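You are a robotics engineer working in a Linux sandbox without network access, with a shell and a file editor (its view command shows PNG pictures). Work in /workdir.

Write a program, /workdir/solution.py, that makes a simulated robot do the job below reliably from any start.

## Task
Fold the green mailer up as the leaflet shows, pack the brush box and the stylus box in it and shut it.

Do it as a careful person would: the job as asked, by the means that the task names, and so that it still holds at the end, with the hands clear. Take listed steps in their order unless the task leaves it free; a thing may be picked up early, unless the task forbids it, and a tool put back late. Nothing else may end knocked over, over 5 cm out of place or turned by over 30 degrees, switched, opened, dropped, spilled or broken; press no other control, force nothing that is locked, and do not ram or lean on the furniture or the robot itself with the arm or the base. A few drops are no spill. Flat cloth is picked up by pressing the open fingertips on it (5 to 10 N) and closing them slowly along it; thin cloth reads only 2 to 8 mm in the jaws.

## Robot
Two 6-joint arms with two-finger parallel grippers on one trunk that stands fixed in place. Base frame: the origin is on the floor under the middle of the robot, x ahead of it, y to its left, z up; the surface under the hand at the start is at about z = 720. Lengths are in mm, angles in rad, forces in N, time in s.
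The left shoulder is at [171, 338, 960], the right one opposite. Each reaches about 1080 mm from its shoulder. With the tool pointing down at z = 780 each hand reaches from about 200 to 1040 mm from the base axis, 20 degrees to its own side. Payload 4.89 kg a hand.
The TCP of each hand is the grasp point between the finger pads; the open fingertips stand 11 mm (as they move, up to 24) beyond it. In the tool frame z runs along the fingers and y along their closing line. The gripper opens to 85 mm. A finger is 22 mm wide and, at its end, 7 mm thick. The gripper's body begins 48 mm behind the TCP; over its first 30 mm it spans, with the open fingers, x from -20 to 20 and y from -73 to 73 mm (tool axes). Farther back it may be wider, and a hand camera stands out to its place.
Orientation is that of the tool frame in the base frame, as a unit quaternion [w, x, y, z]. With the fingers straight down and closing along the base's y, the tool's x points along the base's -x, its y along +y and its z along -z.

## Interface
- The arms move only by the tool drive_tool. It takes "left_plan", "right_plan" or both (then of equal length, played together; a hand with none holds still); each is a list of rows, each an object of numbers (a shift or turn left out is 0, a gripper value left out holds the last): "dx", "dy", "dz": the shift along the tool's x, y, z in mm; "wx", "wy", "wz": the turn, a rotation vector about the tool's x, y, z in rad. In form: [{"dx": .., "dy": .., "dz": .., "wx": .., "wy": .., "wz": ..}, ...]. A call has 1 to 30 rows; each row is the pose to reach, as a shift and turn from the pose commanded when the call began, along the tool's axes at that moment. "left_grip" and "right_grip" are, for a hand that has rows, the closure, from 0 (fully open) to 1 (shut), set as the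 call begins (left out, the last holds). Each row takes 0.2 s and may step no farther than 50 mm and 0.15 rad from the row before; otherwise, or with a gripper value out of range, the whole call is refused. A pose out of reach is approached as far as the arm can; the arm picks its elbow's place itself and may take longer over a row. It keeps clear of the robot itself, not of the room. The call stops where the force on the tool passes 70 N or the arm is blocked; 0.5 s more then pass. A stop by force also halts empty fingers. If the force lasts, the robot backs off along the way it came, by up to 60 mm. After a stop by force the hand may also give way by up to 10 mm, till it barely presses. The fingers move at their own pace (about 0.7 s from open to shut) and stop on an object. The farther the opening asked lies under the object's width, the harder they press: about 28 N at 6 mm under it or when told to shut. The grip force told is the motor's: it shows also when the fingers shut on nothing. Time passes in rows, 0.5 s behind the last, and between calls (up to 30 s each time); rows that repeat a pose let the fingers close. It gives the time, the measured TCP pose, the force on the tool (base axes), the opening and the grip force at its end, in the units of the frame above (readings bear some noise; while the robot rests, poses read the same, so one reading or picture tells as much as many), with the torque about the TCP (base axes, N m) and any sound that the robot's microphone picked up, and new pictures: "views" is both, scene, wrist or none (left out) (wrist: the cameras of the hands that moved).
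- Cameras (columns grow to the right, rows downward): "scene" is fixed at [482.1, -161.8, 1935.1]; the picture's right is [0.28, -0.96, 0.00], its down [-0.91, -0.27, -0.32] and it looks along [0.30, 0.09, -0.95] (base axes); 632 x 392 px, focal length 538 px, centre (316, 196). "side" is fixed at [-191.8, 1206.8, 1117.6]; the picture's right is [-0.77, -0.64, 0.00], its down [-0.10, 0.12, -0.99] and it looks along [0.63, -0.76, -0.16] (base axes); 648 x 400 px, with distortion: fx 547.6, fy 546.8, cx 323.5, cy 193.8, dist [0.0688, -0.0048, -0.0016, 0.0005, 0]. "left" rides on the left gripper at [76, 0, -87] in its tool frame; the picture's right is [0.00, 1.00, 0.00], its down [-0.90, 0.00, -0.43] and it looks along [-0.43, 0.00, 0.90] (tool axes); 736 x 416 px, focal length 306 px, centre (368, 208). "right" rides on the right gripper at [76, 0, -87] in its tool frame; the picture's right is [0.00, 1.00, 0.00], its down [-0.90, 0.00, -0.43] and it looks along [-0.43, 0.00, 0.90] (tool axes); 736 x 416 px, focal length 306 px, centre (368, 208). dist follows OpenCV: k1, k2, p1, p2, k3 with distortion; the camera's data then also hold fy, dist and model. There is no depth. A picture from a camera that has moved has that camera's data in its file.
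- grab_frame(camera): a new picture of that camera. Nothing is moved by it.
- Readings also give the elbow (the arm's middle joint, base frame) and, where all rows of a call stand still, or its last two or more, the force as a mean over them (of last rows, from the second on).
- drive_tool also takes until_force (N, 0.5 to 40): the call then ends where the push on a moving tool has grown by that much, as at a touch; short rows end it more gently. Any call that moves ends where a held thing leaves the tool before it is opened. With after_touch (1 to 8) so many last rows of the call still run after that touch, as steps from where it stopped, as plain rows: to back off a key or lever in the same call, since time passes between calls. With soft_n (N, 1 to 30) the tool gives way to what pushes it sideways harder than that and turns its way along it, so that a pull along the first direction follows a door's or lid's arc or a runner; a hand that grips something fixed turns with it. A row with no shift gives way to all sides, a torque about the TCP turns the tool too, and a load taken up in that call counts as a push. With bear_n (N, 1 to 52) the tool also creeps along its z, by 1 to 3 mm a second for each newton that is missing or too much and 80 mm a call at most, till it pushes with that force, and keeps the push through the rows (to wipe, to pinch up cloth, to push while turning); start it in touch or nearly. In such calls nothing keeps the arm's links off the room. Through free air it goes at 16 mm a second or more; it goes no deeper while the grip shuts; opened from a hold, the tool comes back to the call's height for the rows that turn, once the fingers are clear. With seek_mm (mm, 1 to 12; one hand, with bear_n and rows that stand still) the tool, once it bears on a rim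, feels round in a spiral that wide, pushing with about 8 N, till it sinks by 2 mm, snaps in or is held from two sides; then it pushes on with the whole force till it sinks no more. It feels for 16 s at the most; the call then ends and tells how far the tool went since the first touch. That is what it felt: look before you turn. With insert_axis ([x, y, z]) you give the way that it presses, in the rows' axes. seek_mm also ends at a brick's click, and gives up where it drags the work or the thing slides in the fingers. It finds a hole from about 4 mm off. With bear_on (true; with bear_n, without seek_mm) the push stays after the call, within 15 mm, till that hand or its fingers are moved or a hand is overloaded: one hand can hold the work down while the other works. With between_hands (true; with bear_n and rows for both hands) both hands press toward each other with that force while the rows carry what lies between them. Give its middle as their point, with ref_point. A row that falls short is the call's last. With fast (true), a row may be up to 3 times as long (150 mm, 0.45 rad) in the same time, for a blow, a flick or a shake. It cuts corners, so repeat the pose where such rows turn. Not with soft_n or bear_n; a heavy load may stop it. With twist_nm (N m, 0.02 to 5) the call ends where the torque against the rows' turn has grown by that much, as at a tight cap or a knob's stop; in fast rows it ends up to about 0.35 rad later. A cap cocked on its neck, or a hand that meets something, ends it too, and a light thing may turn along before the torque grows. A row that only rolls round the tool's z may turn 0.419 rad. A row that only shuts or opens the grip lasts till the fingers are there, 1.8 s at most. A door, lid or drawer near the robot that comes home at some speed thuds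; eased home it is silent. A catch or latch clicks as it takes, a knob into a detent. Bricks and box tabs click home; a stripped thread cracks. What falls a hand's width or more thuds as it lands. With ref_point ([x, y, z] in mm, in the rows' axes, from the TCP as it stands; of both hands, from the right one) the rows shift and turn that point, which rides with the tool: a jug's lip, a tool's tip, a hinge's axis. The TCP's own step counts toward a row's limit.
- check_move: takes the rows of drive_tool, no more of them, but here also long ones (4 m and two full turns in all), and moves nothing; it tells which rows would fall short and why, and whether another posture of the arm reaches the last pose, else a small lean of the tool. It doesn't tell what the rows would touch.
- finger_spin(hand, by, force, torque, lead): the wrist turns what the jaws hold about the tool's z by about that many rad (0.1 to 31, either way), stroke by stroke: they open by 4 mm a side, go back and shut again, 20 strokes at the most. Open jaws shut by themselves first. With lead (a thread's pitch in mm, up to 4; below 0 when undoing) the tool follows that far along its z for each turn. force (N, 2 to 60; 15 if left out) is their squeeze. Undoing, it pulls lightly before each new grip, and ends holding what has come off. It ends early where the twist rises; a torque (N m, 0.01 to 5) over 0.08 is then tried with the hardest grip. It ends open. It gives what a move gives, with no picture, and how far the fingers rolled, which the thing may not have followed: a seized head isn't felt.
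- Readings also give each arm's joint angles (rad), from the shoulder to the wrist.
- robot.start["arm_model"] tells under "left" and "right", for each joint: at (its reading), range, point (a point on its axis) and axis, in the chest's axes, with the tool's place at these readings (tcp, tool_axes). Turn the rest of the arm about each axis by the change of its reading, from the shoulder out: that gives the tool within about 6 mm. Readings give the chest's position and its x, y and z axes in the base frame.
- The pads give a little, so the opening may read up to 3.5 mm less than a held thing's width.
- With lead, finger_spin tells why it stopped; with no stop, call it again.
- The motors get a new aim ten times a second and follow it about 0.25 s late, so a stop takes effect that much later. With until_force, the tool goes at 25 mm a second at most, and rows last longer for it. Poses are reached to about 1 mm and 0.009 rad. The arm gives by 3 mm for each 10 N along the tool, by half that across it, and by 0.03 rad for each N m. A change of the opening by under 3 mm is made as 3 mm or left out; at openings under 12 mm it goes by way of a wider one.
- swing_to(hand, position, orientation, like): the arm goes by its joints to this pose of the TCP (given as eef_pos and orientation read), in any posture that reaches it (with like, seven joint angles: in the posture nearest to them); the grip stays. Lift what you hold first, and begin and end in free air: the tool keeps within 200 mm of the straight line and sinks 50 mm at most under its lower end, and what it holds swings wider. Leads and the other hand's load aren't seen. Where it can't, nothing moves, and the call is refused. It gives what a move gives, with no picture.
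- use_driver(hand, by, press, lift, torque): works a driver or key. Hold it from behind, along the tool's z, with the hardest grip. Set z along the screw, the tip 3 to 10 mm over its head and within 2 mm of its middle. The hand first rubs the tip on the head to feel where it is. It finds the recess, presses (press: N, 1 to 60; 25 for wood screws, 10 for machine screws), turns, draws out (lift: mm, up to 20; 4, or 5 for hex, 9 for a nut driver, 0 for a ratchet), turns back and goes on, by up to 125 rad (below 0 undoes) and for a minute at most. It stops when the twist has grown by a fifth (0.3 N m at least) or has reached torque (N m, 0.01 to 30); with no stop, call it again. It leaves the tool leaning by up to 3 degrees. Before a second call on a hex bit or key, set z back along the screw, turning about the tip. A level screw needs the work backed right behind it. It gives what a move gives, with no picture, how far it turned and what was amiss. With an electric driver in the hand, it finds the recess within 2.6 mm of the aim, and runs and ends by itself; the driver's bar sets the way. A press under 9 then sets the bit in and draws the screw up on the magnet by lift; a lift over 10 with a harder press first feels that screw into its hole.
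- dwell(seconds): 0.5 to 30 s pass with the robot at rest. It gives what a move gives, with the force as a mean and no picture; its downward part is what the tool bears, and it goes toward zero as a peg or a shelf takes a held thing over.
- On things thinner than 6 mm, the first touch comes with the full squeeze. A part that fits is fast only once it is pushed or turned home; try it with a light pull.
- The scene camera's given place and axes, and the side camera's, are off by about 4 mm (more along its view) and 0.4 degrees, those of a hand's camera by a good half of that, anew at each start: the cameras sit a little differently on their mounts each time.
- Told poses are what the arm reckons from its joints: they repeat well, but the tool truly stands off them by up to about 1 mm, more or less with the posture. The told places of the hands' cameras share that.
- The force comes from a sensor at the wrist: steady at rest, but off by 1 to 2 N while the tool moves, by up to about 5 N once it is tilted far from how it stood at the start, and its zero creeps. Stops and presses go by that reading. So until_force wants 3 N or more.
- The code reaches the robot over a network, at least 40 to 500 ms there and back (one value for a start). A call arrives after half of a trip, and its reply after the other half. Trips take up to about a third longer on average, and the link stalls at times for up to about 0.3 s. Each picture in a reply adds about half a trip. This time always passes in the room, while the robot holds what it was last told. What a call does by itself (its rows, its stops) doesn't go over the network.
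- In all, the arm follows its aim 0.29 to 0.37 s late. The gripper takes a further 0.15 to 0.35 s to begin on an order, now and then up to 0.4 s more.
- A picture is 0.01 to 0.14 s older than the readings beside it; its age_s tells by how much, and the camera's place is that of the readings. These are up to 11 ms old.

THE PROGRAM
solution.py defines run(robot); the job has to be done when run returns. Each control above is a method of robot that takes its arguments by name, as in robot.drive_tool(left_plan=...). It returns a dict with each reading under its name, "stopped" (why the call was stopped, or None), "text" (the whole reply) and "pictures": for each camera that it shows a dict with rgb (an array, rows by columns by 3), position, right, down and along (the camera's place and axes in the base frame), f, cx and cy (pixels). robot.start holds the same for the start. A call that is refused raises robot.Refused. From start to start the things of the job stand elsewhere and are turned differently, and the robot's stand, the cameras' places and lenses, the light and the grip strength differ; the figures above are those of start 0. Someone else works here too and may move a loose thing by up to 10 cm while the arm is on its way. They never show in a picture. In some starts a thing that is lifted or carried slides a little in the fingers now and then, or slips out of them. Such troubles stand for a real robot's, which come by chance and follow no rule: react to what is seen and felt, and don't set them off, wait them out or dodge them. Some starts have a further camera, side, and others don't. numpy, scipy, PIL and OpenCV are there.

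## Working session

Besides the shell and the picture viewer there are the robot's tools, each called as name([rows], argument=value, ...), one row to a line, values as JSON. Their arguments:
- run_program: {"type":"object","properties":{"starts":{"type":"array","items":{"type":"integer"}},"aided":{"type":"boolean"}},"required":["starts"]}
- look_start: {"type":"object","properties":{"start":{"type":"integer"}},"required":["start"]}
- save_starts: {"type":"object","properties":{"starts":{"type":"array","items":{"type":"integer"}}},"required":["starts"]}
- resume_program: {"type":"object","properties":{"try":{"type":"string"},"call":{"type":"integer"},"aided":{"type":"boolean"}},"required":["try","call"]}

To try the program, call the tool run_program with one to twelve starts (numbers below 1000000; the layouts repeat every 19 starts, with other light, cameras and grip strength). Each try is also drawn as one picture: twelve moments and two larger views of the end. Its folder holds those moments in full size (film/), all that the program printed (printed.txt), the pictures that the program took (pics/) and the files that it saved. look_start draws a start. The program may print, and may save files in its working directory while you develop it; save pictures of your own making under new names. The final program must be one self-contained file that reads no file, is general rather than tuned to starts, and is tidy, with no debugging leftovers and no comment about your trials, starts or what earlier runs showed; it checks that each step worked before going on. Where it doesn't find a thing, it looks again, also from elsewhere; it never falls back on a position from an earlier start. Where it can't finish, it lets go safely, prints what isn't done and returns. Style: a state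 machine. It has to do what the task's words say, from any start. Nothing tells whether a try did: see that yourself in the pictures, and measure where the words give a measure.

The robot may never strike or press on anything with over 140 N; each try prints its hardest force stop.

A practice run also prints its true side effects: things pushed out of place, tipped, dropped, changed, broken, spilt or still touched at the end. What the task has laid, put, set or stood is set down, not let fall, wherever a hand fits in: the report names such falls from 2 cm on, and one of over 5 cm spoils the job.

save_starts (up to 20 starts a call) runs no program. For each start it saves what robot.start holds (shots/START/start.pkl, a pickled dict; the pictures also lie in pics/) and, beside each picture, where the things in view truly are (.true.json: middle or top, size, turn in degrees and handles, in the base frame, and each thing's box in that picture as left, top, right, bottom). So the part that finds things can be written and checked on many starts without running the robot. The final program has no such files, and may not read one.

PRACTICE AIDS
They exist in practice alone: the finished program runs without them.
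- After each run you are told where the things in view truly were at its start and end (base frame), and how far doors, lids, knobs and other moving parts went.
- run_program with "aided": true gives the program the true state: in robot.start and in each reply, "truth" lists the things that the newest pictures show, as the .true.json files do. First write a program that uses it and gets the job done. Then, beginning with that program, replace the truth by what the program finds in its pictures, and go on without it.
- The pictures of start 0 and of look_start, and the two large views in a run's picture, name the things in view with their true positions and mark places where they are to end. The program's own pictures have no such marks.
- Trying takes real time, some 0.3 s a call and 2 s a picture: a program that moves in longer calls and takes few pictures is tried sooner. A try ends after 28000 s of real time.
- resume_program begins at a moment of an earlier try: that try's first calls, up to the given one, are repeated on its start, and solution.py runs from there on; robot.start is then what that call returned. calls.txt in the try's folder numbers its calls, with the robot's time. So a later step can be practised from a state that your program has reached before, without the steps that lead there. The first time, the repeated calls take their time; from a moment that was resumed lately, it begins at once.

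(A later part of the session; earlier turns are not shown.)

run_program(starts=[112,113,114,115,116,117,118,119,120,121,122,123])

```text
start 112: the program ran to its end; ended at 811 s after 267 calls; force stops 0; side effects: none; picture: runs/082_start112/film.png
truly, at the start (base frame, mm): green mailer middle [726.0, 7.0, 721.0], turned -101.0 degrees; brush box middle [861.0, -274.0, 729.0], turned -119.0 degrees; green mailer inside top [730.0, 6.0, 723.0], turned -101.0 degrees; stylus box middle [783.0, 275.0, 729.0], turned -60.0 degrees; green mailer right front ear middle [629.0, -84.0, 721.0], turned to -0.0 degrees (shut 90.0, open 0.0); green mailer right inner wall middle [693.0, -171.0, 721.0], turned to -0.0 degrees (shut 90.0, open 0.0); green mailer right wall top middle [699.0, -140.0, 721.0], turned to -0.0 degrees (shut 90.0, open 0.0); green mailer left front ear middle [668.0, 127.0, 721.0], turned to -0.0 degrees (shut 90.0, open 0.0); green mailer right outer wall middle [705.0, -108.0, 721.0], turned to -0.0 degrees (shut 90.0, open 0.0); green mailer left inner wall middle [759.0, 185.0, 721.0], turned to -0.0 degrees (shut 90.0, open 0.0); green mailer left wall top middle [754.0, 154.0, 721.0], turned to -0.0 degrees (shut 90.0, open 0.0); green mailer front wall middle [647.0, 22.0, 721.0], turned to 0.0 degrees (shut 90.0, open 0.0); green mailer left outer wall middle [748.0, 123.0, 721.0], turned to -0.0 degrees (shut 90.0, open 0.0); green mailer right back ear middle [784.0, -113.0, 721.0], turned to 0.0 degrees (shut 90.0, open 0.0); green mailer left back ear middle [824.0, 98.0, 721.0], turned to 0.0 degrees (shut 90.0, open 0.0); green mailer back wall middle [805.0, -8.0, 721.0], turned to -0.0 degrees (shut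 90.0, open 0.0)
truly, at the end (base frame, mm): green mailer middle [685.0, -17.0, 721.0], turned -59.0 degrees; brush box middle [713.0, -2.0, 732.0], turned -59.0 degrees; green mailer inside top [689.0, -15.0, 723.0], turned -59.0 degrees; stylus box middle [676.0, -22.0, 732.0], turned -58.0 degrees; green mailer right wall top middle [730.0, -90.0, 779.0], turned to 94.6 degrees (shut 90.0, open 0.0); green mailer left wall top middle [641.0, 55.0, 779.0], turned to 94.2 degrees (shut 90.0, open 0.0); green mailer right lid wing middle [726.0, -83.0, 757.0], turned to 88.9 degrees (shut 90.0, open 0.0); green mailer left lid wing middle [646.0, 49.0, 757.0], turned to 88.9 degrees (shut 90.0, open 0.0); green mailer right front ear middle [705.0, -105.0, 749.0], turned to 89.4 degrees (shut 90.0, open 0.0); green mailer left front ear middle [616.0, 40.0, 749.0], turned to 89.4 degrees (shut 90.0, open 0.0); green mailer right outer wall middle [731.0, -93.0, 751.0], turned to 89.5 degrees (shut 90.0, open 0.0); green mailer left outer wall middle [640.0, 58.0, 751.0], turned to 89.5 degrees (shut 90.0, open 0.0); green mailer right inner wall middle [728.0, -87.0, 751.0], turned to 84.7 degrees (shut 90.0, open 0.0); green mailer left inner wall middle [643.0, 52.0, 751.0], turned to 85.0 degrees (shut 90.0, open 0.0); green mailer lid middle [686.0, -17.0, 779.0], turned to 89.9 degrees (shut 90.0, open 0.0); green mailer right back ear middle [754.0, -75.0, 749.0], turned to 89.5 degrees (shut 90.0, open 0.0)
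truly, parts that move: green mailer right front ear turns from 90 (shut) to 0 (open) degrees: -0 at the start, -43.3 to 157.8 on the way, 89.4 at the end; green mailer right inner wall turns from 90 (shut) to 0 (open) degrees: -0 at the start, -0 to 108.5 on the way, 84.7 at the end; green mailer right wall top turns from 90 (shut) to 0 (open) degrees: -0 at the start, -0.4 to 98.3 on the way, 94.6 at the end; green mailer left front ear turns from 90 (shut) to 0 (open) degrees: -0 at the start, -43.3 to 157.3 on the way, 89.4 at the end; green mailer right outer wall turns from 90 (shut) to 0 (open) degrees: -0 at the start, -0 to 90.5 on the way, 89.5 at the end; green mailer left inner wall turns from 90 (shut) to 0 (open) degrees: -0 at the start, -0 to 108.2 on the way, 85 at the end; green mailer left wall top turns from 90 (shut) to 0 (open) degrees: -0 at the start, -0 to 96 on the way, 94.2 at the end; green mailer front wall turns from 90 (shut) to 0 (open) degrees: 0 at the start, 0 to 150.6 on the way, 89.2 at the end
the mailer is folded, packed and shut

start 113: the program ran to its end; ended at 885 s after 296 calls; force stops 0; side effects: none; picture: runs/082_start113/film.png
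truly, at the start (base frame, mm): green mailer middle [835.0, -142.0, 721.0], turned 79.0 degrees; brush box middle [913.0, -414.0, 729.0], turned -40.0 degrees; green mailer inside top [831.0, -141.0, 723.0], turned 79.0 degrees; stylus box middle [867.0, 187.0, 729.0], turned -86.0 degrees; green mailer left inner wall middle [799.0, -320.0, 721.0], turned to -0.0 degrees (shut 90.0, open 0.0); green mailer left lid wing middle [659.0, -207.0, 721.0], turned to 0.0 degrees (shut 90.0, open 0.0); green mailer left back ear middle [736.0, -232.0, 721.0], turned to 0.0 degrees (shut 90.0, open 0.0); green mailer left wall top middle [805.0, -289.0, 721.0], turned to -0.0 degrees (shut 90.0, open 0.0); green mailer left outer wall middle [812.0, -257.0, 721.0], turned to -0.0 degrees (shut 90.0, open 0.0); green mailer lid middle [678.0, -111.0, 721.0], turned to -0.0 degrees (shut 90.0, open 0.0); green mailer left front ear middle [891.0, -263.0, 721.0], turned to -0.0 degrees (shut 90.0, open 0.0); green mailer back wall middle [756.0, -126.0, 721.0], turned to -0.0 degrees (shut 90.0, open 0.0); green mailer tuck flap middle [605.0, -96.0, 721.0], turned to -0.0 degrees (shut 90.0, open 0.0)
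truly, at the end (base frame, mm): green mailer middle [682.0, -17.0, 721.0], turned -58.0 degrees; brush box middle [708.0, -4.0, 732.0], turned 122.0 degrees; green mailer inside top [686.0, -15.0, 723.0], turned -58.0 degrees; stylus box middle [667.0, -26.0, 732.0], turned -58.0 degrees; green mailer left wall top middle [637.0, 55.0, 779.0], turned to 93.7 degrees (shut 90.0, open 0.0); green mailer right wall top middle [728.0, -89.0, 779.0], turned to 94.6 degrees (shut 90.0, open 0.0); green mailer left lid wing middle [642.0, 49.0, 757.0], turned to 88.9 degrees (shut 90.0, open 0.0); green mailer left front ear middle [612.0, 39.0, 749.0], turned to 89.4 degrees (shut 90.0, open 0.0); green mailer right lid wing middle [724.0, -83.0, 757.0], turned to 88.9 degrees (shut 90.0, open 0.0); green mailer right front ear middle [703.0, -105.0, 749.0], turned to 89.4 degrees (shut 90.0, open 0.0); green mailer left outer wall middle [635.0, 58.0, 751.0], turned to 89.5 degrees (shut 90.0, open 0.0); green mailer right outer wall middle [729.0, -92.0, 751.0], turned to 89.5 degrees (shut 90.0, open 0.0); green mailer left inner wall middle [639.0, 52.0, 751.0], turned to 85.6 degrees (shut 90.0, open 0.0); green mailer right inner wall middle [726.0, -86.0, 751.0], turned to 84.7 degrees (shut 90.0, open 0.0); green mailer lid middle [683.0, -17.0, 778.0], turned to 89.9 degrees (shut 90.0, open 0.0); green mailer left back ear middle [661.0, 70.0, 749.0], turned to 89.5 degrees (shut 90.0, open 0.0)
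truly, parts that move: green mailer left inner wall turns from 90 (shut) to 0 (open) degrees: -0 at the start, -0 to 109.7 on the way, 85.6 at the end; green mailer left lid wing turns from 90 (shut) to 0 (open) degrees: 0 at the start, -0.3 to 92.6 on the way, 88.9 at the end; green mailer left back ear turns from 90 (shut) to 0 (open) degrees: 0 at the start, -24.9 to 151.9 on the way, 89.5 at the end; green mailer left wall top turns from 90 (shut) to 0 (open) degrees: -0 at the start, -0 to 94.1 on the way, 93.7 at the end; green mailer left outer wall turns from 90 (shut) to 0 (open) degrees: -0 at the start, -0 to 90.5 on the way, 89.5 at the end; green mailer lid turns from 90 (shut) to 0 (open) degrees: -0 at the start, -57.9 to 89.9 on the way, 89.9 at the end; green mailer left front ear turns from 90 (shut) to 0 (open) degrees: -0 at the start, -44.1 to 156.5 on the way, 89.4 at the end; green mailer back wall turns from 90 (shut) to 0 (open) degrees: -0 at the start, -0 to 146.8 on the way, 91.2 at the end
the mailer is folded, packed and shut

start 114: the program ran to its end; ended at 909 s after 290 calls; force stops 0; side effects: none; picture: runs/082_start114/film.png
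truly, at the start (base frame, mm): green mailer middle [826.0, 44.0, 721.0], turned 113.0 degrees; brush box middle [906.0, -216.0, 729.0], turned -166.0 degrees; green mailer inside top [822.0, 42.0, 723.0], turned 113.0 degrees; stylus box middle [938.0, 320.0, 729.0], turned -123.0 degrees; green mailer right inner wall middle [754.0, 210.0, 721.0], turned to -0.0 degrees (shut 90.0, open 0.0); green mailer tuck flap middle [610.0, -49.0, 721.0], turned to -0.0 degrees (shut 90.0, open 0.0); green mailer left lid wing middle [718.0, -109.0, 721.0], turned to 0.0 degrees (shut 90.0, open 0.0); green mailer right wall top middle [766.0, 181.0, 721.0], turned to -0.0 degrees (shut 90.0, open 0.0); green mailer right outer wall middle [779.0, 152.0, 721.0], turned to -0.0 degrees (shut 90.0, open 0.0); green mailer lid middle [679.0, -19.0, 721.0], turned to -0.0 degrees (shut 90.0, open 0.0); green mailer right back ear middle [711.0, 111.0, 721.0], turned to 0.0 degrees (shut 90.0, open 0.0); green mailer right front ear middle [856.0, 174.0, 721.0], turned to -0.0 degrees (shut 90.0, open 0.0); green mailer left back ear middle [796.0, -86.0, 721.0], turned to 0.0 degrees (shut 90.0, open 0.0); green mailer right lid wing middle [640.0, 71.0, 721.0], turned to 0.0 degrees (shut 90.0, open 0.0); green mailer back wall middle [752.0, 12.0, 721.0], turned to -0.0 degrees (shut 90.0, open 0.0)
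truly, at the end (base frame, mm): green mailer middle [685.0, -19.0, 721.0], turned -58.0 degrees; brush box middle [712.0, -5.0, 732.0], turned -58.0 degrees; green mailer inside top [689.0, -17.0, 723.0], turned -58.0 degrees; stylus box middle [674.0, -25.0, 732.0], turned -57.0 degrees; green mailer right wall top middle [731.0, -91.0, 779.0], turned to 94.8 degrees (shut 90.0, open 0.0); green mailer left wall top middle [640.0, 53.0, 779.0], turned to 93.9 degrees (shut 90.0, open 0.0); green mailer right lid wing middle [727.0, -85.0, 758.0], turned to 88.8 degrees (shut 90.0, open 0.0); green mailer right front ear middle [706.0, -107.0, 749.0], turned to 89.4 degrees (shut 90.0, open 0.0); green mailer left lid wing middle [644.0, 46.0, 758.0], turned to 88.8 degrees (shut 90.0, open 0.0); green mailer left front ear middle [615.0, 37.0, 749.0], turned to 89.4 degrees (shut 90.0, open 0.0); green mailer right outer wall middle [733.0, -94.0, 751.0], turned to 89.5 degrees (shut 90.0, open 0.0); green mailer left outer wall middle [638.0, 55.0, 751.0], turned to 89.5 degrees (shut 90.0, open 0.0); green mailer right inner wall middle [729.0, -88.0, 751.0], turned to 84.5 degrees (shut 90.0, open 0.0); green mailer left inner wall middle [642.0, 49.0, 751.0], turned to 85.4 degrees (shut 90.0, open 0.0); green mailer lid middle [686.0, -19.0, 779.0], turned to 89.7 degrees (shut 90.0, open 0.0); green mailer right back ear middle [755.0, -76.0, 749.0], turned to 89.5 degrees (shut 90.0, open 0.0)
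truly, parts that move: green mailer right inner wall turns from 90 (shut) to 0 (open) degrees: -0 at the start, -0 to 109.2 on the way, 84.5 at the end; green mailer tuck flap turns from 90 (shut) to 0 (open) degrees: -0 at the start, -0 to 118.4 on the way, 89.9 at the end; green mailer left lid wing turns from 90 (shut) to 0 (open) degrees: 0 at the start, -1 to 91.5 on the way, 88.8 at the end; green mailer right wall top turns from 90 (shut) to 0 (open) degrees: -0 at the start, -0.4 to 98.5 on the way, 94.8 at the end; green mailer right outer wall turns from 90 (shut) to 0 (open) degrees: -0 at the start, -0 to 90.5 on the way, 89.5 at the end; green mailer lid turns from 90 (shut) to 0 (open) degrees: -0 at the start, -58.4 to 89.7 on the way, 89.7 at the end; green mailer right back ear turns from 90 (shut) to 0 (open) degrees: 0 at the start, -20.9 to 154.3 on the way, 89.5 at the end; green mailer right front ear turns from 90 (shut) to 0 (open) degrees: -0 at the start, -50.2 to 155.1 on the way, 89.4 at the end
the mailer is folded, packed and shut

start 115: the program ran to its end; ended at 905 s after 299 calls; force stops 0; side effects: none; picture: runs/082_start115/film.png
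truly, at the start (base frame, mm): green mailer middle [828.0, 85.0, 721.0], turned 84.0 degrees; brush box middle [874.0, -218.0, 729.0], turned 16.0 degrees; green mailer inside top [824.0, 85.0, 723.0], turned 84.0 degrees; stylus box middle [871.0, 349.0, 729.0], turned -108.0 degrees; green mailer right lid wing middle [680.0, 200.0, 721.0], turned to 0.0 degrees (shut 90.0, open 0.0); green mailer tuck flap middle [594.0, 111.0, 721.0], turned to -0.0 degrees (shut 90.0, open 0.0); green mailer left lid wing middle [658.0, 5.0, 721.0], turned to 0.0 degrees (shut 90.0, open 0.0); green mailer lid middle [669.0, 103.0, 721.0], turned to -0.0 degrees (shut 90.0, open 0.0); green mailer right back ear middle [761.0, 200.0, 721.0], turned to 0.0 degrees (shut 90.0, open 0.0)
truly, at the end (base frame, mm): green mailer middle [676.0, -23.0, 721.0], turned -58.0 degrees; brush box middle [703.0, -9.0, 732.0], turned 122.0 degrees; green mailer inside top [680.0, -21.0, 723.0], turned -58.0 degrees; stylus box middle [665.0, -28.0, 732.0], turned -58.0 degrees; green mailer right wall top middle [721.0, -95.0, 779.0], turned to 94.7 degrees (shut 90.0, open 0.0); green mailer left wall top middle [632.0, 50.0, 779.0], turned to 93.7 degrees (shut 90.0, open 0.0); green mailer right lid wing middle [718.0, -88.0, 757.0], turned to 88.9 degrees (shut 90.0, open 0.0); green mailer left lid wing middle [636.0, 44.0, 757.0], turned to 88.9 degrees (shut 90.0, open 0.0); green mailer right front ear middle [696.0, -110.0, 749.0], turned to 89.4 degrees (shut 90.0, open 0.0); green mailer left front ear middle [607.0, 34.0, 749.0], turned to 89.4 degrees (shut 90.0, open 0.0); green mailer right outer wall middle [723.0, -98.0, 751.0], turned to 89.5 degrees (shut 90.0,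 open 0.0); green mailer left outer wall middle [630.0, 53.0, 751.0], turned to 89.5 degrees (shut 90.0, open 0.0); green mailer right inner wall middle [719.0, -92.0, 751.0], turned to 84.6 degrees (shut 90.0, open 0.0); green mailer left inner wall middle [634.0, 47.0, 751.0], turned to 85.6 degrees (shut 90.0, open 0.0); green mailer lid middle [677.0, -22.0, 778.0], turned to 90.2 degrees (shut 90.0, open 0.0); green mailer right back ear middle [745.0, -80.0, 749.0], turned to 89.5 degrees (shut 90.0, open 0.0)
truly, parts that move: green mailer right lid wing turns from 90 (shut) to 0 (open) degrees: 0 at the start, 0 to 91.8 on the way, 88.9 at the end; green mailer tuck flap turns from 90 (shut) to 0 (open) degrees: -0 at the start, -0 to 118.6 on the way, 89.4 at the end; green mailer left lid wing turns from 90 (shut) to 0 (open) degrees: 0 at the start, -0.8 to 92 on the way, 88.9 at the end; green mailer lid turns from 90 (shut) to 0 (open) degrees: -0 at the start, -56.8 to 90.2 on the way, 90.2 at the end; green mailer right back ear turns from 90 (shut) to 0 (open) degrees: 0 at the start, -24 to 151.6 on the way, 89.5 at the end; green mailer left inner wall turns from 90 (shut) to 0 (open) degrees: -0 at the start, -0 to 109.7 on the way, 85.6 at the end; green mailer left wall top turns from 90 (shut) to 0 (open) degrees: -0 at the start, -0 to 96.2 on the way, 93.7 at the end; green mailer left front ear turns from 90 (shut) to 0 (open) degrees: -0 at the start, -45.3 to 154.6 on the way, 89.4 at the end
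the mailer is folded, packed and shut

start 116: the program ran to its end; ended at 881 s after 302 calls; force stops 0; side effects: none; picture: runs/082_start116/film.png
truly, at the start (base frame, mm): green mailer middle [815.0, -143.0, 721.0], turned 139.0 degrees; brush box middle [864.0, -417.0, 729.0], turned 142.0 degrees; green mailer inside top [812.0, -146.0, 723.0], turned 139.0 degrees; stylus box middle [833.0, 150.0, 729.0], turned -57.0 degrees; green mailer right inner wall middle [678.0, -24.0, 721.0], turned to -0.0 degrees (shut 90.0, open 0.0); green mailer tuck flap middle [661.0, -320.0, 721.0], turned to -0.0 degrees (shut 90.0, open 0.0); green mailer right wall top middle [702.0, -45.0, 721.0], turned to -0.0 degrees (shut 90.0, open 0.0); green mailer right outer wall middle [726.0, -66.0, 721.0], turned to -0.0 degrees (shut 90.0, open 0.0); green mailer lid middle [710.0, -263.0, 721.0], turned to -0.0 degrees (shut 90.0, open 0.0); green mailer right front ear middle [786.0, -13.0, 721.0], turned to -0.0 degrees (shut 90.0, open 0.0); green mailer left lid wing middle [784.0, -328.0, 721.0], turned to 0.0 degrees (shut 90.0, open 0.0); green mailer right lid wing middle [636.0, -199.0, 721.0], turned to 0.0 degrees (shut 90.0, open 0.0); green mailer right back ear middle [682.0, -132.0, 721.0], turned to 0.0 degrees (shut 90.0, open 0.0)
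truly, at the end (base frame, mm): green mailer middle [758.0, 27.0, 721.0], turned -56.0 degrees; brush box middle [783.0, 39.0, 732.0], turned -56.0 degrees; green mailer inside top [762.0, 29.0, 723.0], turned -56.0 degrees; stylus box middle [740.0, 14.0, 732.0], turned -55.0 degrees; green mailer tuck flap middle [714.0, -3.0, 849.0], turned to 1.3 degrees (shut 90.0, open 0.0); green mailer left lid wing middle [713.0, 90.0, 790.0], turned to 88.0 degrees (shut 90.0, open 0.0); green mailer right lid wing middle [799.0, -39.0, 790.0], turned to 88.0 degrees (shut 90.0, open 0.0); green mailer left wall top middle [711.0, 98.0, 779.0], turned to 93.8 degrees (shut 90.0, open 0.0); green mailer right wall top middle [806.0, -44.0, 779.0], turned to 93.2 degrees (shut 90.0, open 0.0); green mailer lid middle [766.0, 32.0, 807.0], turned to 54.9 degrees (shut 90.0, open 0.0); green mailer left front ear middle [687.0, 81.0, 749.0], turned to 89.4 degrees (shut 90.0, open 0.0); green mailer right front ear middle [782.0, -60.0, 749.0], turned to 89.4 degrees (shut 90.0, open 0.0); green mailer left outer wall middle [709.0, 100.0, 751.0], turned to 89.5 degrees (shut 90.0, open 0.0); green mailer right outer wall middle [808.0, -47.0, 751.0], turned to 89.5 degrees (shut 90.0, open 0.0); green mailer left inner wall middle [713.0, 94.0, 751.0], turned to 85.4 degrees (shut 90.0, open 0.0); green mailer right inner wall middle [804.0, -41.0, 751.0], turned to 86.1 degrees (shut 90.0, open 0.0)
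truly, parts that move: green mailer right inner wall turns from 90 (shut) to 0 (open) degrees: -0 at the start, -0 to 109.8 on the way, 86.1 at the end; green mailer tuck flap turns from 90 (shut) to 0 (open) degrees: -0 at the start, -0 to 4.4 on the way, 1.3 at the end; green mailer right wall top turns from 90 (shut) to 0 (open) degrees: -0 at the start, -0.4 to 98.3 on the way, 93.2 at the end; green mailer right outer wall turns from 90 (shut) to 0 (open) degrees: -0 at the start, -0 to 90.5 on the way, 89.5 at the end; green mailer lid turns from 90 (shut) to 0 (open) degrees: -0 at the start, -56.8 to 54.9 on the way, 54.9 at the end; green mailer right front ear turns from 90 (shut) to 0 (open) degrees: -0 at the start, -44.3 to 155.5 on the way, 89.4 at the end; green mailer left lid wing turns from 90 (shut) to 0 (open) degrees: 0 at the start, -0.9 to 91.1 on the way, 88 at the end; green mailer right lid wing turns from 90 (shut) to 0 (open) degrees: 0 at the start, -0.3 to 93 on the way, 88 at the end
fold the wings: a wing is not between the fingers
shut the lid: the left arm fell short of its pose
shut the lid: the left arm fell short of its pose
shut the lid: the left arm fell short of its pose
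shut the lid: the left arm fell short of its pose
not done: shut the lid

start 117: the program ran to its end; ended at 955 s after 307 calls; force stops 0; side effects: none; picture: runs/082_start117/film.png
truly, at the start (base frame, mm): green mailer middle [872.0, -28.0, 721.0], turned 100.0 degrees; brush box middle [1020.0, -311.0, 729.0], turned 168.0 degrees; green mailer inside top [868.0, -29.0, 723.0], turned 100.0 degrees; stylus box middle [1010.0, 267.0, 729.0], turned -70.0 degrees; green mailer right inner wall middle [840.0, 150.0, 721.0], turned to -0.0 degrees (shut 90.0, open 0.0); green mailer right wall top middle [845.0, 119.0, 721.0], turned to -0.0 degrees (shut 90.0, open 0.0); green mailer right back ear middle [775.0, 63.0, 721.0], turned to 0.0 degrees (shut 90.0, open 0.0); green mailer right lid wing middle [697.0, 40.0, 721.0], turned to 0.0 degrees (shut 90.0, open 0.0); green mailer right outer wall middle [851.0, 87.0, 721.0], turned to -0.0 degrees (shut 90.0, open 0.0); green mailer right front ear middle [931.0, 91.0, 721.0], turned to -0.0 degrees (shut 90.0, open 0.0)
truly, at the end (base frame, mm): green mailer middle [682.0, -19.0, 721.0], turned -58.0 degrees; brush box middle [710.0, -5.0, 732.0], turned -58.0 degrees; green mailer inside top [685.0, -17.0, 723.0], turned -58.0 degrees; stylus box middle [672.0, -23.0, 732.0], turned -58.0 degrees; green mailer right wall top middle [727.0, -92.0, 779.0], turned to 94.5 degrees (shut 90.0, open 0.0); green mailer left wall top middle [637.0, 53.0, 779.0], turned to 94.3 degrees (shut 90.0, open 0.0); green mailer right lid wing middle [723.0, -85.0, 757.0], turned to 88.9 degrees (shut 90.0, open 0.0); green mailer right front ear middle [702.0, -107.0, 749.0],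 turned to 89.4 degrees (shut 90.0, open 0.0); green mailer left lid wing middle [642.0, 47.0, 757.0], turned to 88.9 degrees (shut 90.0, open 0.0); green mailer left front ear middle [612.0, 38.0, 749.0], turned to 89.4 degrees (shut 90.0, open 0.0); green mailer right outer wall middle [728.0, -95.0, 751.0], turned to 89.5 degrees (shut 90.0, open 0.0); green mailer left outer wall middle [635.0, 56.0, 751.0], turned to 89.5 degrees (shut 90.0, open 0.0); green mailer right inner wall middle [725.0, -89.0, 751.0], turned to 84.8 degrees (shut 90.0, open 0.0); green mailer left inner wall middle [639.0, 50.0, 751.0], turned to 85.0 degrees (shut 90.0, open 0.0); green mailer lid middle [682.0, -19.0, 779.0], turned to 90.0 degrees (shut 90.0, open 0.0); green mailer right back ear middle [751.0, -77.0, 749.0], turned to 89.5 degrees (shut 90.0, open 0.0)
truly, parts that move: green mailer right inner wall turns from 90 (shut) to 0 (open) degrees: -0 at the start, -0 to 108.6 on the way, 84.8 at the end; green mailer right wall top turns from 90 (shut) to 0 (open) degrees: -0 at the start, -0.4 to 98.2 on the way, 94.5 at the end; green mailer right back ear turns from 90 (shut) to 0 (open) degrees: 0 at the start, -23.3 to 153.8 on the way, 89.5 at the end; green mailer right lid wing turns from 90 (shut) to 0 (open) degrees: 0 at the start, 0 to 92.1 on the way, 88.9 at the end; green mailer right outer wall turns from 90 (shut) to 0 (open) degrees: -0 at the start, -0 to 90.5 on the way, 89.5 at the end; green mailer right front ear turns from 90 (shut) to 0 (open) degrees: -0 at the start, -45 to 155.2 on the way, 89.4 at the end; green mailer left front ear turns from 90 (shut) to 0 (open) degrees: -0 at the start, -45 to 156.1 on the way, 89.4 at the end; green mailer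 left wall top turns from 90 (shut) to 0 (open) degrees: -0 at the start, -0 to 97.9 on the way, 94.3 at the end
the mailer is folded, packed and shut

start 118: the program ran to its end; ended at 881 s after 293 calls; force stops 0; side effects: none; picture: runs/082_start118/film.png
truly, at the start (base frame, mm): green mailer middle [786.0, -96.0, 721.0], turned 34.0 degrees; brush box middle [901.0, -335.0, 729.0], turned -25.0 degrees; green mailer inside top [784.0, -92.0, 723.0], turned 34.0 degrees; stylus box middle [900.0, 218.0, 729.0], turned -83.0 degrees; sandwich press switch middle [770.0, -759.0, 928.0], turned to -7.0 degrees (shut -7.0, open 7.0)
truly, at the end (base frame, mm): green mailer middle [683.0, -20.0, 721.0], turned -58.0 degrees; brush box middle [709.0, -4.0, 732.0], turned 122.0 degrees; green mailer inside top [686.0, -18.0, 723.0], turned -58.0 degrees; stylus box middle [673.0, -23.0, 732.0], turned -58.0 degrees; green mailer left wall top middle [637.0, 52.0, 779.0], turned to 94.2 degrees (shut 90.0, open 0.0); green mailer right wall top middle [728.0, -92.0, 779.0], turned to 94.7 degrees (shut 90.0, open 0.0); green mailer left lid wing middle [642.0, 45.0, 758.0], turned to 88.9 degrees (shut 90.0, open 0.0); green mailer left front ear middle [612.0, 36.0, 749.0], turned to 89.4 degrees (shut 90.0, open 0.0); green mailer right lid wing middle [724.0, -85.0, 758.0], turned to 88.9 degrees (shut 90.0, open 0.0); green mailer left outer wall middle [635.0, 55.0, 751.0], turned to 89.5 degrees (shut 90.0, open 0.0); green mailer left inner wall middle [639.0, 49.0, 751.0], turned to 85.1 degrees (shut 90.0, open 0.0); green mailer right outer wall middle [730.0, -95.0, 751.0], turned to 89.5 degrees (shut 90.0, open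 0.0); green mailer right inner wall middle [726.0, -89.0, 751.0], turned to 84.6 degrees (shut 90.0, open 0.0); green mailer lid middle [683.0, -20.0, 779.0], turned to 89.7 degrees (shut 90.0, open 0.0); green mailer left back ear middle [661.0, 67.0, 749.0], turned to 89.5 degrees (shut 90.0, open 0.0); green mailer right back ear middle [752.0, -77.0, 749.0], turned to 89.5 degrees (shut 90.0, open 0.0)
truly, parts that move: sandwich press switch turns from -7 (shut) to 7 (open) degrees: -7 at the start, -7 to -7 on the way, -7 at the end; green mailer right lid wing turns from 90 (shut) to 0 (open) degrees: 0 at the start, 0 to 92.6 on the way, 88.9 at the end; green mailer right back ear turns from 90 (shut) to 0 (open) degrees: 0 at the start, -22.3 to 153.9 on the way, 89.5 at the end; green mailer right inner wall turns from 90 (shut) to 0 (open) degrees: -0 at the start, -0 to 99.1 on the way, 84.6 at the end; green mailer right wall top turns from 90 (shut) to 0 (open) degrees: -0 at the start, -0.4 to 98.4 on the way, 94.7 at the end; green mailer right outer wall turns from 90 (shut) to 0 (open) degrees: -0 at the start, -0 to 90.5 on the way, 89.5 at the end; green mailer tuck flap turns from 90 (shut) to 0 (open) degrees: -0 at the start, -0 to 119 on the way, 89.9 at the end; green mailer lid turns from 90 (shut) to 0 (open) degrees: -0 at the start, -58.1 to 89.7 on the way, 89.7 at the end
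the mailer is folded, packed and shut

start 119: the program ran to its end; ended at 882 s after 283 calls; force stops 0; side effects: none; picture: runs/082_start119/film.png
truly, at the start (base frame, mm): green mailer middle [794.0, -18.0, 721.0], turned 179.0 degrees; brush box middle [909.0, -337.0, 729.0], turned -155.0 degrees; green mailer inside top [794.0, -22.0, 723.0], turned 179.0 degrees; stylus box middle [881.0, 214.0, 729.0], turned -87.0 degrees; green mailer right lid wing middle [693.0, -176.0, 721.0], turned to 0.0 degrees (shut 90.0, open 0.0); green mailer tuck flap middle [791.0, -253.0, 721.0], turned to -0.0 degrees (shut 90.0, open 0.0); green mailer lid middle [792.0, -178.0, 721.0], turned to -0.0 degrees (shut 90.0, open 0.0); green mailer right back ear middle [685.0, -96.0, 721.0], turned to 0.0 degrees (shut 90.0, open 0.0); green mailer back wall middle [793.0, -99.0, 721.0], turned to -0.0 degrees (shut 90.0, open 0.0); green mailer left lid wing middle [890.0, -179.0, 721.0], turned to 0.0 degrees (shut 90.0, open 0.0); green mailer right inner wall middle [612.0, -16.0, 721.0], turned to -0.0 degrees (shut 90.0, open 0.0); green mailer right wall top middle [644.0, -16.0, 721.0], turned to -0.0 degrees (shut 90.0, open 0.0); green mailer right outer wall middle [676.0, -16.0, 721.0], turned to -0.0 degrees (shut 90.0, open 0.0)
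truly, at the end (base frame, mm): green mailer middle [682.0, -22.0, 721.0], turned -57.0 degrees; brush box middle [706.0, -9.0, 732.0], turned -57.0 degrees; green mailer inside top [685.0, -20.0, 723.0], turned -57.0 degrees; stylus box middle [664.0, -32.0, 732.0], turned -56.0 degrees; green mailer left wall top middle [636.0, 50.0, 779.0], turned to 93.8 degrees (shut 90.0, open 0.0); green mailer right wall top middle [728.0, -94.0, 779.0], turned to 93.2 degrees (shut 90.0, open 0.0); green mailer left lid wing middle [641.0, 44.0, 758.0], turned to 88.8 degrees (shut 90.0, open 0.0); green mailer left front ear middle [611.0, 34.0, 749.0], turned to 89.4 degrees (shut 90.0, open 0.0); green mailer right lid wing middle [724.0, -87.0, 758.0], turned to 88.8 degrees (shut 90.0, open 0.0); green mailer right front ear middle [703.0, -109.0, 749.0], turned to 89.4 degrees (shut 90.0, open 0.0); green mailer left outer wall middle [634.0, 53.0, 751.0], turned to 89.5 degrees (shut 90.0, open 0.0); green mailer left inner wall middle [638.0, 47.0, 751.0], turned to 85.5 degrees (shut 90.0, open 0.0); green mailer right outer wall middle [730.0, -97.0, 751.0], turned to 89.5 degrees (shut 90.0, open 0.0); green mailer right inner wall middle [726.0, -91.0, 751.0], turned to 86.1 degrees (shut 90.0, open 0.0); green mailer lid middle [682.0, -22.0, 779.0], turned to 89.3 degrees (shut 90.0, open 0.0); green mailer left back ear middle [660.0, 65.0, 749.0], turned to 89.5 degrees (shut 90.0, open 0.0)
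truly, parts that move: green mailer right lid wing turns from 90 (shut) to 0 (open) degrees: 0 at the start, -0.1 to 92.1 on the way, 88.8 at the end; green mailer tuck flap turns from 90 (shut) to 0 (open) degrees: -0 at the start, -0 to 118.1 on the way, 90.3 at the end; green mailer lid turns from 90 (shut) to 0 (open) degrees: -0 at the start, -57.2 to 89.3 on the way, 89.3 at the end; green mailer right back ear turns from 90 (shut) to 0 (open) degrees: 0 at the start, -24.4 to 150.3 on the way, 89.5 at the end; green mailer back wall turns from 90 (shut) to 0 (open) degrees: -0 at the start, -0 to 146.7 on the way, 91.2 at the end; green mailer left lid wing turns from 90 (shut) to 0 (open) degrees: 0 at the start, -0.8 to 91.4 on the way, 88.8 at the end; green mailer right inner wall turns from 90 (shut) to 0 (open) degrees: -0 at the start, -0 to 108.8 on the way, 86.1 at the end; green mailer right wall top turns from 90 (shut) to 0 (open) degrees: -0 at the start, -0.4 to 98.3 on the way, 93.2 at the end
the mailer is folded, packed and shut

start 120: the program ran to its end; ended at 859 s after 284 calls; force stops 0; side effects: none; picture: runs/082_start120/film.png
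truly, at the start (base frame, mm): green mailer middle [827.0, 71.0, 721.0], turned 106.0 degrees; brush box middle [919.0, -265.0, 729.0], turned -69.0 degrees; green mailer inside top [823.0, 70.0, 723.0], turned 106.0 degrees; stylus box middle [931.0, 275.0, 729.0], turned -87.0 degrees; green mailer left lid wing middle [699.0, -66.0, 721.0], turned to 0.0 degrees (shut 90.0, open 0.0); green mailer right lid wing middle [647.0, 123.0, 721.0], turned to 0.0 degrees (shut 90.0, open 0.0); green mailer right inner wall middle [778.0, 246.0, 721.0], turned to -0.0 degrees (shut 90.0, open 0.0); green mailer right back ear middle [722.0, 154.0, 721.0], turned to 0.0 degrees (shut 90.0, open 0.0); green mailer right wall top middle [787.0, 216.0, 721.0], turned to -0.0 degrees (shut 90.0, open 0.0); green mailer left back ear middle [779.0, -53.0, 721.0], turned to 0.0 degrees (shut 90.0, open 0.0); green mailer tuck flap middle [601.0, 8.0, 721.0], turned to -0.0 degrees (shut 90.0, open 0.0); green mailer lid middle [673.0, 28.0, 721.0], turned to -0.0 degrees (shut 90.0, open 0.0); green mailer right outer wall middle [795.0, 185.0, 721.0], turned to -0.0 degrees (shut 90.0, open 0.0); green mailer left inner wall middle [876.0, -103.0, 721.0], turned to -0.0 degrees (shut 90.0, open 0.0); green mailer left wall top middle [867.0, -73.0, 721.0], turned to -0.0 degrees (shut 90.0, open 0.0); green mailer back wall middle [749.0, 50.0, 721.0], turned to -0.0 degrees (shut 90.0, open 0.0)
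truly, at the end (base frame, mm): green mailer middle [672.0, -30.0, 721.0], turned -59.0 degrees; brush box middle [699.0, -14.0, 732.0], turned 121.0 degrees; green mailer inside top [675.0, -28.0, 723.0], turned -59.0 degrees; stylus box middle [661.0, -35.0, 732.0], turned -59.0 degrees; green mailer right wall top middle [716.0, -103.0, 779.0], turned to 94.7 degrees (shut 90.0, open 0.0); green mailer left wall top middle [628.0, 43.0, 779.0], turned to 94.2 degrees (shut 90.0, open 0.0); green mailer right lid wing middle [712.0, -96.0, 757.0], turned to 88.9 degrees (shut 90.0, open 0.0); green mailer right front ear middle [690.0, -118.0, 749.0], turned to 89.4 degrees (shut 90.0, open 0.0); green mailer right outer wall middle [717.0, -105.0, 751.0], turned to 89.5 degrees (shut 90.0, open 0.0); green mailer left lid wing middle [632.0, 37.0, 757.0], turned to 88.9 degrees (shut 90.0, open 0.0); green mailer left front ear middle [603.0, 28.0, 749.0], turned to 89.4 degrees (shut 90.0, open 0.0); green mailer right inner wall middle [714.0, -99.0, 751.0], turned to 84.6 degrees (shut 90.0, open 0.0); green mailer lid middle [672.0, -29.0, 778.0], turned to 90.4 degrees (shut 90.0, open 0.0); green mailer left outer wall middle [626.0, 46.0, 751.0], turned to 89.5 degrees (shut 90.0, open 0.0); green mailer left inner wall middle [630.0, 40.0, 751.0], turned to 85.1 degrees (shut 90.0, open 0.0); green mailer right back ear middle [740.0, -88.0, 749.0], turned to 89.5 degrees (shut 90.0, open 0.0)
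truly, parts that move: green mailer left lid wing turns from 90 (shut) to 0 (open) degrees: 0 at the start, -0.8 to 91.5 on the way, 88.9 at the end; green mailer right lid wing turns from 90 (shut) to 0 (open) degrees: 0 at the start, 0 to 91.8 on the way, 88.9 at the end; green mailer right inner wall turns from 90 (shut) to 0 (open) degrees: -0 at the start, -0 to 109.4 on the way, 84.6 at the end; green mailer right back ear turns from 90 (shut) to 0 (open) degrees: 0 at the start, -23.1 to 155.6 on the way, 89.5 at the end; green mailer right wall top turns from 90 (shut) to 0 (open) degrees: -0 at the start, -0.4 to 98.6 on the way, 94.7 at the end; green mailer left back ear turns from 90 (shut) to 0 (open) degrees: 0 at the start, -23.1 to 152.8 on the way, 89.5 at the end; green mailer tuck flap turns from 90 (shut) to 0 (open) degrees: -0 at the start, -0 to 118.1 on the way, 89.4 at the end; green mailer lid turns from 90 (shut) to 0 (open) degrees: -0 at the start, -57.5 to 90.4 on the way, 90.4 at the end
the mailer is folded, packed and shut

start 121: the program ran to its end; ended at 832 s after 281 calls; force stops 0; side effects: none; picture: runs/082_start121/film.png
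truly, at the start (base frame, mm): green mailer middle [826.0, -2.0, 721.0], turned 91.0 degrees; brush box middle [947.0, -244.0, 729.0], turned 63.0 degrees; green mailer inside top [822.0, -2.0, 723.0], turned 91.0 degrees; stylus box middle [931.0, 276.0, 729.0], turned -68.0 degrees; sandwich press switch middle [770.0, -759.0, 928.0], turned to -7.0 degrees (shut -7.0, open 7.0)
truly, at the end (base frame, mm): green mailer middle [685.0, -17.0, 721.0], turned -59.0 degrees; brush box middle [712.0, -3.0, 732.0], turned 121.0 degrees; green mailer inside top [688.0, -15.0, 723.0], turned -59.0 degrees; stylus box middle [674.0, -23.0, 732.0], turned -59.0 degrees; green mailer right wall top middle [729.0, -90.0, 779.0], turned to 94.7 degrees (shut 90.0, open 0.0); green mailer left wall top middle [641.0, 56.0, 779.0], turned to 94.5 degrees (shut 90.0, open 0.0); green mailer right lid wing middle [725.0, -84.0, 758.0], turned to 88.8 degrees (shut 90.0, open 0.0); green mailer left lid wing middle [645.0, 49.0, 758.0], turned to 88.8 degrees (shut 90.0, open 0.0); green mailer right front ear middle [704.0, -105.0, 749.0], turned to 89.4 degrees (shut 90.0, open 0.0); green mailer left front ear middle [616.0, 40.0, 749.0], turned to 89.4 degrees (shut 90.0, open 0.0); green mailer right outer wall middle [731.0, -93.0, 751.0], turned to 89.5 degrees (shut 90.0, open 0.0); green mailer left outer wall middle [639.0, 58.0, 751.0], turned to 89.5 degrees (shut 90.0, open 0.0); green mailer right inner wall middle [727.0, -87.0, 751.0], turned to 84.6 degrees (shut 90.0, open 0.0); green mailer left inner wall middle [643.0, 52.0, 751.0], turned to 84.8 degrees (shut 90.0, open 0.0); green mailer lid middle [685.0, -17.0, 779.0], turned to 89.5 degrees (shut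 90.0, open 0.0); green mailer right back ear middle [753.0, -76.0, 749.0], turned to 89.5 degrees (shut 90.0, open 0.0)
truly, parts that move: sandwich press switch turns from -7 (shut) to 7 (open) degrees: -7 at the start, -7 to -7 on the way, -7 at the end; green mailer left front ear turns from 90 (shut) to 0 (open) degrees: -0 at the start, -48.1 to 155.5 on the way, 89.4 at the end; green mailer right back ear turns from 90 (shut) to 0 (open) degrees: 0 at the start, -22.7 to 152.8 on the way, 89.5 at the end; green mailer right wall top turns from 90 (shut) to 0 (open) degrees: -0 at the start, -0.4 to 98.3 on the way, 94.7 at the end; green mailer right inner wall turns from 90 (shut) to 0 (open) degrees: -0 at the start, -0 to 99.7 on the way, 84.6 at the end; green mailer right outer wall turns from 90 (shut) to 0 (open) degrees: -0 at the start, -0 to 90.5 on the way, 89.5 at the end; green mailer left wall top turns from 90 (shut) to 0 (open) degrees: -0 at the start, -0 to 94.6 on the way, 94.5 at the end; green mailer left inner wall turns from 90 (shut) to 0 (open) degrees: -0 at the start, -0 to 109.5 on the way, 84.8 at the end
the mailer is folded, packed and shut

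start 122: the program ran to its end; ended at 863 s after 280 calls; force stops 0; side effects: none; picture: runs/082_start122/film.png
truly, at the start (base frame, mm): green mailer middle [824.0, -73.0, 721.0], turned 47.0 degrees; brush box middle [912.0, -349.0, 729.0], turned -154.0 degrees; green mailer inside top [821.0, -70.0, 723.0], turned 47.0 degrees; stylus box middle [888.0, 258.0, 729.0], turned -71.0 degrees; green mailer tuck flap middle [652.0, 87.0, 721.0], turned to -0.0 degrees (shut 90.0, open 0.0); green mailer right lid wing middle [773.0, 108.0, 721.0], turned to 0.0 degrees (shut 90.0, open 0.0); green mailer lid middle [707.0, 36.0, 721.0], turned to -0.0 degrees (shut 90.0, open 0.0); green mailer right back ear middle [839.0, 60.0, 721.0], turned to 0.0 degrees (shut 90.0, open 0.0); green mailer left lid wing middle [640.0, -36.0, 721.0], turned to 0.0 degrees (shut 90.0, open 0.0); green mailer back wall middle [765.0, -18.0, 721.0], turned to -0.0 degrees (shut 90.0, open 0.0); sandwich press switch middle [770.0, -759.0, 928.0], turned to -7.0 degrees (shut -7.0, open 7.0); green mailer left back ear middle [693.0, -98.0, 721.0], turned to 0.0 degrees (shut 90.0, open 0.0); green mailer right outer wall middle [904.0, 13.0, 721.0], turned to -0.0 degrees (shut 90.0, open 0.0); green mailer right wall top middle [926.0, 37.0, 721.0], turned to -0.0 degrees (shut 90.0, open 0.0)
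truly, at the end (base frame, mm): green mailer middle [683.0, -19.0, 721.0], turned -58.0 degrees; brush box middle [708.0, -5.0, 732.0], turned -58.0 degrees; green mailer inside top [686.0, -17.0, 723.0], turned -58.0 degrees; stylus box middle [671.0, -24.0, 732.0], turned -58.0 degrees; green mailer left wall top middle [638.0, 53.0, 779.0], turned to 94.3 degrees (shut 90.0, open 0.0); green mailer right wall top middle [727.0, -92.0, 779.0], turned to 94.4 degrees (shut 90.0, open 0.0); green mailer left lid wing middle [642.0, 47.0, 758.0], turned to 88.8 degrees (shut 90.0, open 0.0); green mailer right lid wing middle [724.0, -85.0, 758.0], turned to 88.8 degrees (shut 90.0, open 0.0); green mailer left front ear middle [613.0, 38.0, 749.0], turned to 89.4 degrees (shut 90.0, open 0.0); green mailer right front ear middle [702.0, -107.0, 749.0], turned to 89.4 degrees (shut 90.0, open 0.0); green mailer left outer wall middle [636.0, 56.0, 751.0], turned to 89.5 degrees (shut 90.0, open 0.0); green mailer right outer wall middle [729.0, -94.0, 751.0], turned to 89.5 degrees (shut 90.0, open 0.0); green mailer left inner wall middle [640.0, 50.0, 751.0], turned to 85.0 degrees (shut 90.0, open 0.0); green mailer right inner wall middle [725.0, -88.0, 751.0], turned to 84.8 degrees (shut 90.0, open 0.0); green mailer lid middle [683.0, -19.0, 779.0], turned to 89.6 degrees (shut 90.0, open 0.0); green mailer left back ear middle [662.0, 68.0, 749.0], turned to 89.5 degrees (shut 90.0, open 0.0)
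truly, parts that move: green mailer tuck flap turns from 90 (shut) to 0 (open) degrees: -0 at the start, -0 to 118.4 on the way, 90 at the end; green mailer right lid wing turns from 90 (shut) to 0 (open) degrees: 0 at the start, 0 to 91.7 on the way, 88.8 at the end; green mailer lid turns from 90 (shut) to 0 (open) degrees: -0 at the start, -57.9 to 89.6 on the way, 89.6 at the end; green mailer right back ear turns from 90 (shut) to 0 (open) degrees: 0 at the start, -24 to 151.9 on the way, 89.5 at the end; green mailer left lid wing turns from 90 (shut) to 0 (open) degrees: 0 at the start, -1.2 to 92.6 on the way, 88.8 at the end; green mailer back wall turns from 90 (shut) to 0 (open) degrees: -0 at the start, -0 to 146.5 on the way, 91.3 at the end; sandwich press switch turns from -7 (shut) to 7 (open) degrees: -7 at the start, -7 to -7 on the way, -7 at the end; green mailer left back ear turns from 90 (shut) to 0 (open) degrees: 0 at the start, -24 to 150.5 on the way, 89.5 at the end
the mailer is folded, packed and shut

start 123: the program ran to its end; ended at 828 s after 279 calls; force stops 0; side effects: none; picture: runs/082_start123/film.png
truly, at the start (base frame, mm): green mailer middle [668.0, -136.0, 721.0], turned -102.0 degrees; brush box middle [853.0, -400.0, 729.0], turned -111.0 degrees; green mailer inside top [672.0, -136.0, 723.0], turned -102.0 degrees; stylus box middle [813.0, 161.0, 729.0], turned -89.0 degrees; green mailer right inner wall middle [631.0, -313.0, 721.0], turned to -0.0 degrees (shut 90.0, open 0.0); green mailer right wall top middle [637.0, -282.0, 721.0], turned to -0.0 degrees (shut 90.0, open 0.0); green mailer right outer wall middle [644.0, -251.0, 721.0], turned to -0.0 degrees (shut 90.0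, open 0.0); green mailer right front ear middle [568.0, -225.0, 721.0], turned to -0.0 degrees (shut 90.0, open 0.0); green mailer right back ear middle [723.0, -257.0, 721.0], turned to 0.0 degrees (shut 90.0, open 0.0); green mailer left front ear middle [612.0, -14.0, 721.0], turned to -0.0 degrees (shut 90.0, open 0.0); green mailer left inner wall middle [705.0, 42.0, 721.0], turned to -0.0 degrees (shut 90.0, open 0.0); green mailer left wall top middle [698.0, 11.0, 721.0], turned to -0.0 degrees (shut 90.0, open 0.0); green mailer left outer wall middle [692.0, -21.0, 721.0], turned to -0.0 degrees (shut 90.0, open 0.0); green mailer right lid wing middle [804.0, -264.0, 721.0], turned to 0.0 degrees (shut 90.0, open 0.0); green mailer front wall middle [589.0, -119.0, 721.0], turned to 0.0 degrees (shut 90.0, open 0.0); green mailer back wall middle [747.0, -152.0, 721.0], turned to -0.0 degrees (shut 90.0, open 0.0)
truly, at the end (base frame, mm): green mailer middle [684.0, -20.0, 721.0], turned -55.0 degrees; brush box middle [710.0, -4.0, 732.0], turned -55.0 degrees; green mailer inside top [687.0, -17.0, 723.0], turned -55.0 degrees; stylus box middle [673.0, -28.0, 732.0], turned -55.0 degrees; green mailer left wall top middle [635.0, 50.0, 779.0], turned to 93.8 degrees (shut 90.0, open 0.0); green mailer right wall top middle [733.0, -90.0, 779.0], turned to 92.8 degrees (shut 90.0, open 0.0); green mailer left lid wing middle [640.0, 44.0, 758.0], turned to 88.9 degrees (shut 90.0, open 0.0); green mailer right lid wing middle [728.0, -83.0, 758.0], turned to 88.9 degrees (shut 90.0, open 0.0); green mailer left front ear middle [611.0, 33.0, 749.0], turned to 89.4 degrees (shut 90.0, open 0.0); green mailer right front ear middle [708.0, -106.0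, 749.0], turned to 89.4 degrees (shut 90.0, open 0.0); green mailer left outer wall middle [634.0, 53.0, 751.0], turned to 89.5 degrees (shut 90.0, open 0.0); green mailer right outer wall middle [735.0, -93.0, 751.0], turned to 89.5 degrees (shut 90.0, open 0.0); green mailer left inner wall middle [638.0, 47.0, 751.0], turned to 85.5 degrees (shut 90.0, open 0.0); green mailer right inner wall middle [730.0, -87.0, 751.0], turned to 86.5 degrees (shut 90.0, open 0.0); green mailer lid middle [684.0, -20.0, 779.0], turned to 89.7 degrees (shut 90.0, open 0.0); green mailer left back ear middle [659.0, 66.0, 749.0], turned to 89.5 degrees (shut 90.0, open 0.0)
truly, parts that move: green mailer right inner wall turns from 90 (shut) to 0 (open) degrees: -0 at the start, -0 to 108.7 on the way, 86.5 at the end; green mailer right wall top turns from 90 (shut) to 0 (open) degrees: -0 at the start, -0.4 to 98.4 on the way, 92.8 at the end; green mailer right outer wall turns from 90 (shut) to 0 (open) degrees: -0 at the start, -0 to 90.5 on the way, 89.5 at the end; green mailer right front ear turns from 90 (shut) to 0 (open) degrees: -0 at the start, -43.7 to 156 on the way, 89.4 at the end; green mailer right back ear turns from 90 (shut) to 0 (open) degrees: 0 at the start, -24.3 to 151.3 on the way, 89.5 at the end; green mailer left front ear turns from 90 (shut) to 0 (open) degrees: -0 at the start, -43.7 to 157.5 on the way, 89.4 at the end; green mailer left inner wall turns from 90 (shut) to 0 (open) degrees: -0 at the start, -0 to 109.1 on the way, 85.5 at the end; green mailer left wall top turns from 90 (shut) to 0 (open) degrees: -0 at the start, -0 to 97.9 on the way, 93.8 at the end
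the mailer is folded, packed and shut
```

```bash
cd /workdir; ls runs/082_start116/pics | grep png | tail -36 | tr '\n' ' '; sed -n '255,302p' runs/082_start116/calls.txt | awk '{printf "%s:%s%s ", $1,$2,($4=="drive_tool"?"":substr($4,1,1))}'
```

```text
257_right.png 259_left.png 260_right.png 261_scene.png 262_right.png 263_right.png 268_left.png 277_right.png 278_right.png 279_left.png 280_right.png 285_right.png 286_right.png 287_left.png 288_scene.png 289_left.png 290_left.png 296_right.png 303_left.png 304_left.png 306_right.png 317_left.png 317_right.png 325_left.png 325_right.png 326_scene.png 331_left.png 331_right.png 336_left.png 336_right.png 342_left.png 342_right.png 347_left.png 347_right.png 351_left.png 351_right.png 255:736.0 256:738.1 257:741.6 258:743.9 259:744.0g 260:746.9 261:749.1 262:752.1 263:753.5 264:757.9 265:762.0 266:770.6d 267:772.3 268:773.7 269:776.2 270:780.4 271:787.0 272:788.1 273:790.9 274:792.6 275:794.4 276:795.7 277:799.0 278:802.2g 279:810.7 280:812.4 281:814.2 282:815.5 283:819.9 284:828.0 285:829.7 286:831.4 287:832.8 288:837.1 289:845.3 290:847.3 291:849.0 292:850.4 293:854.7 294:862.8 295:864.6 296:866.3 297:867.7 298:872.2 299:877.0 300:878.0 301:878.9 302:880.4 
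```

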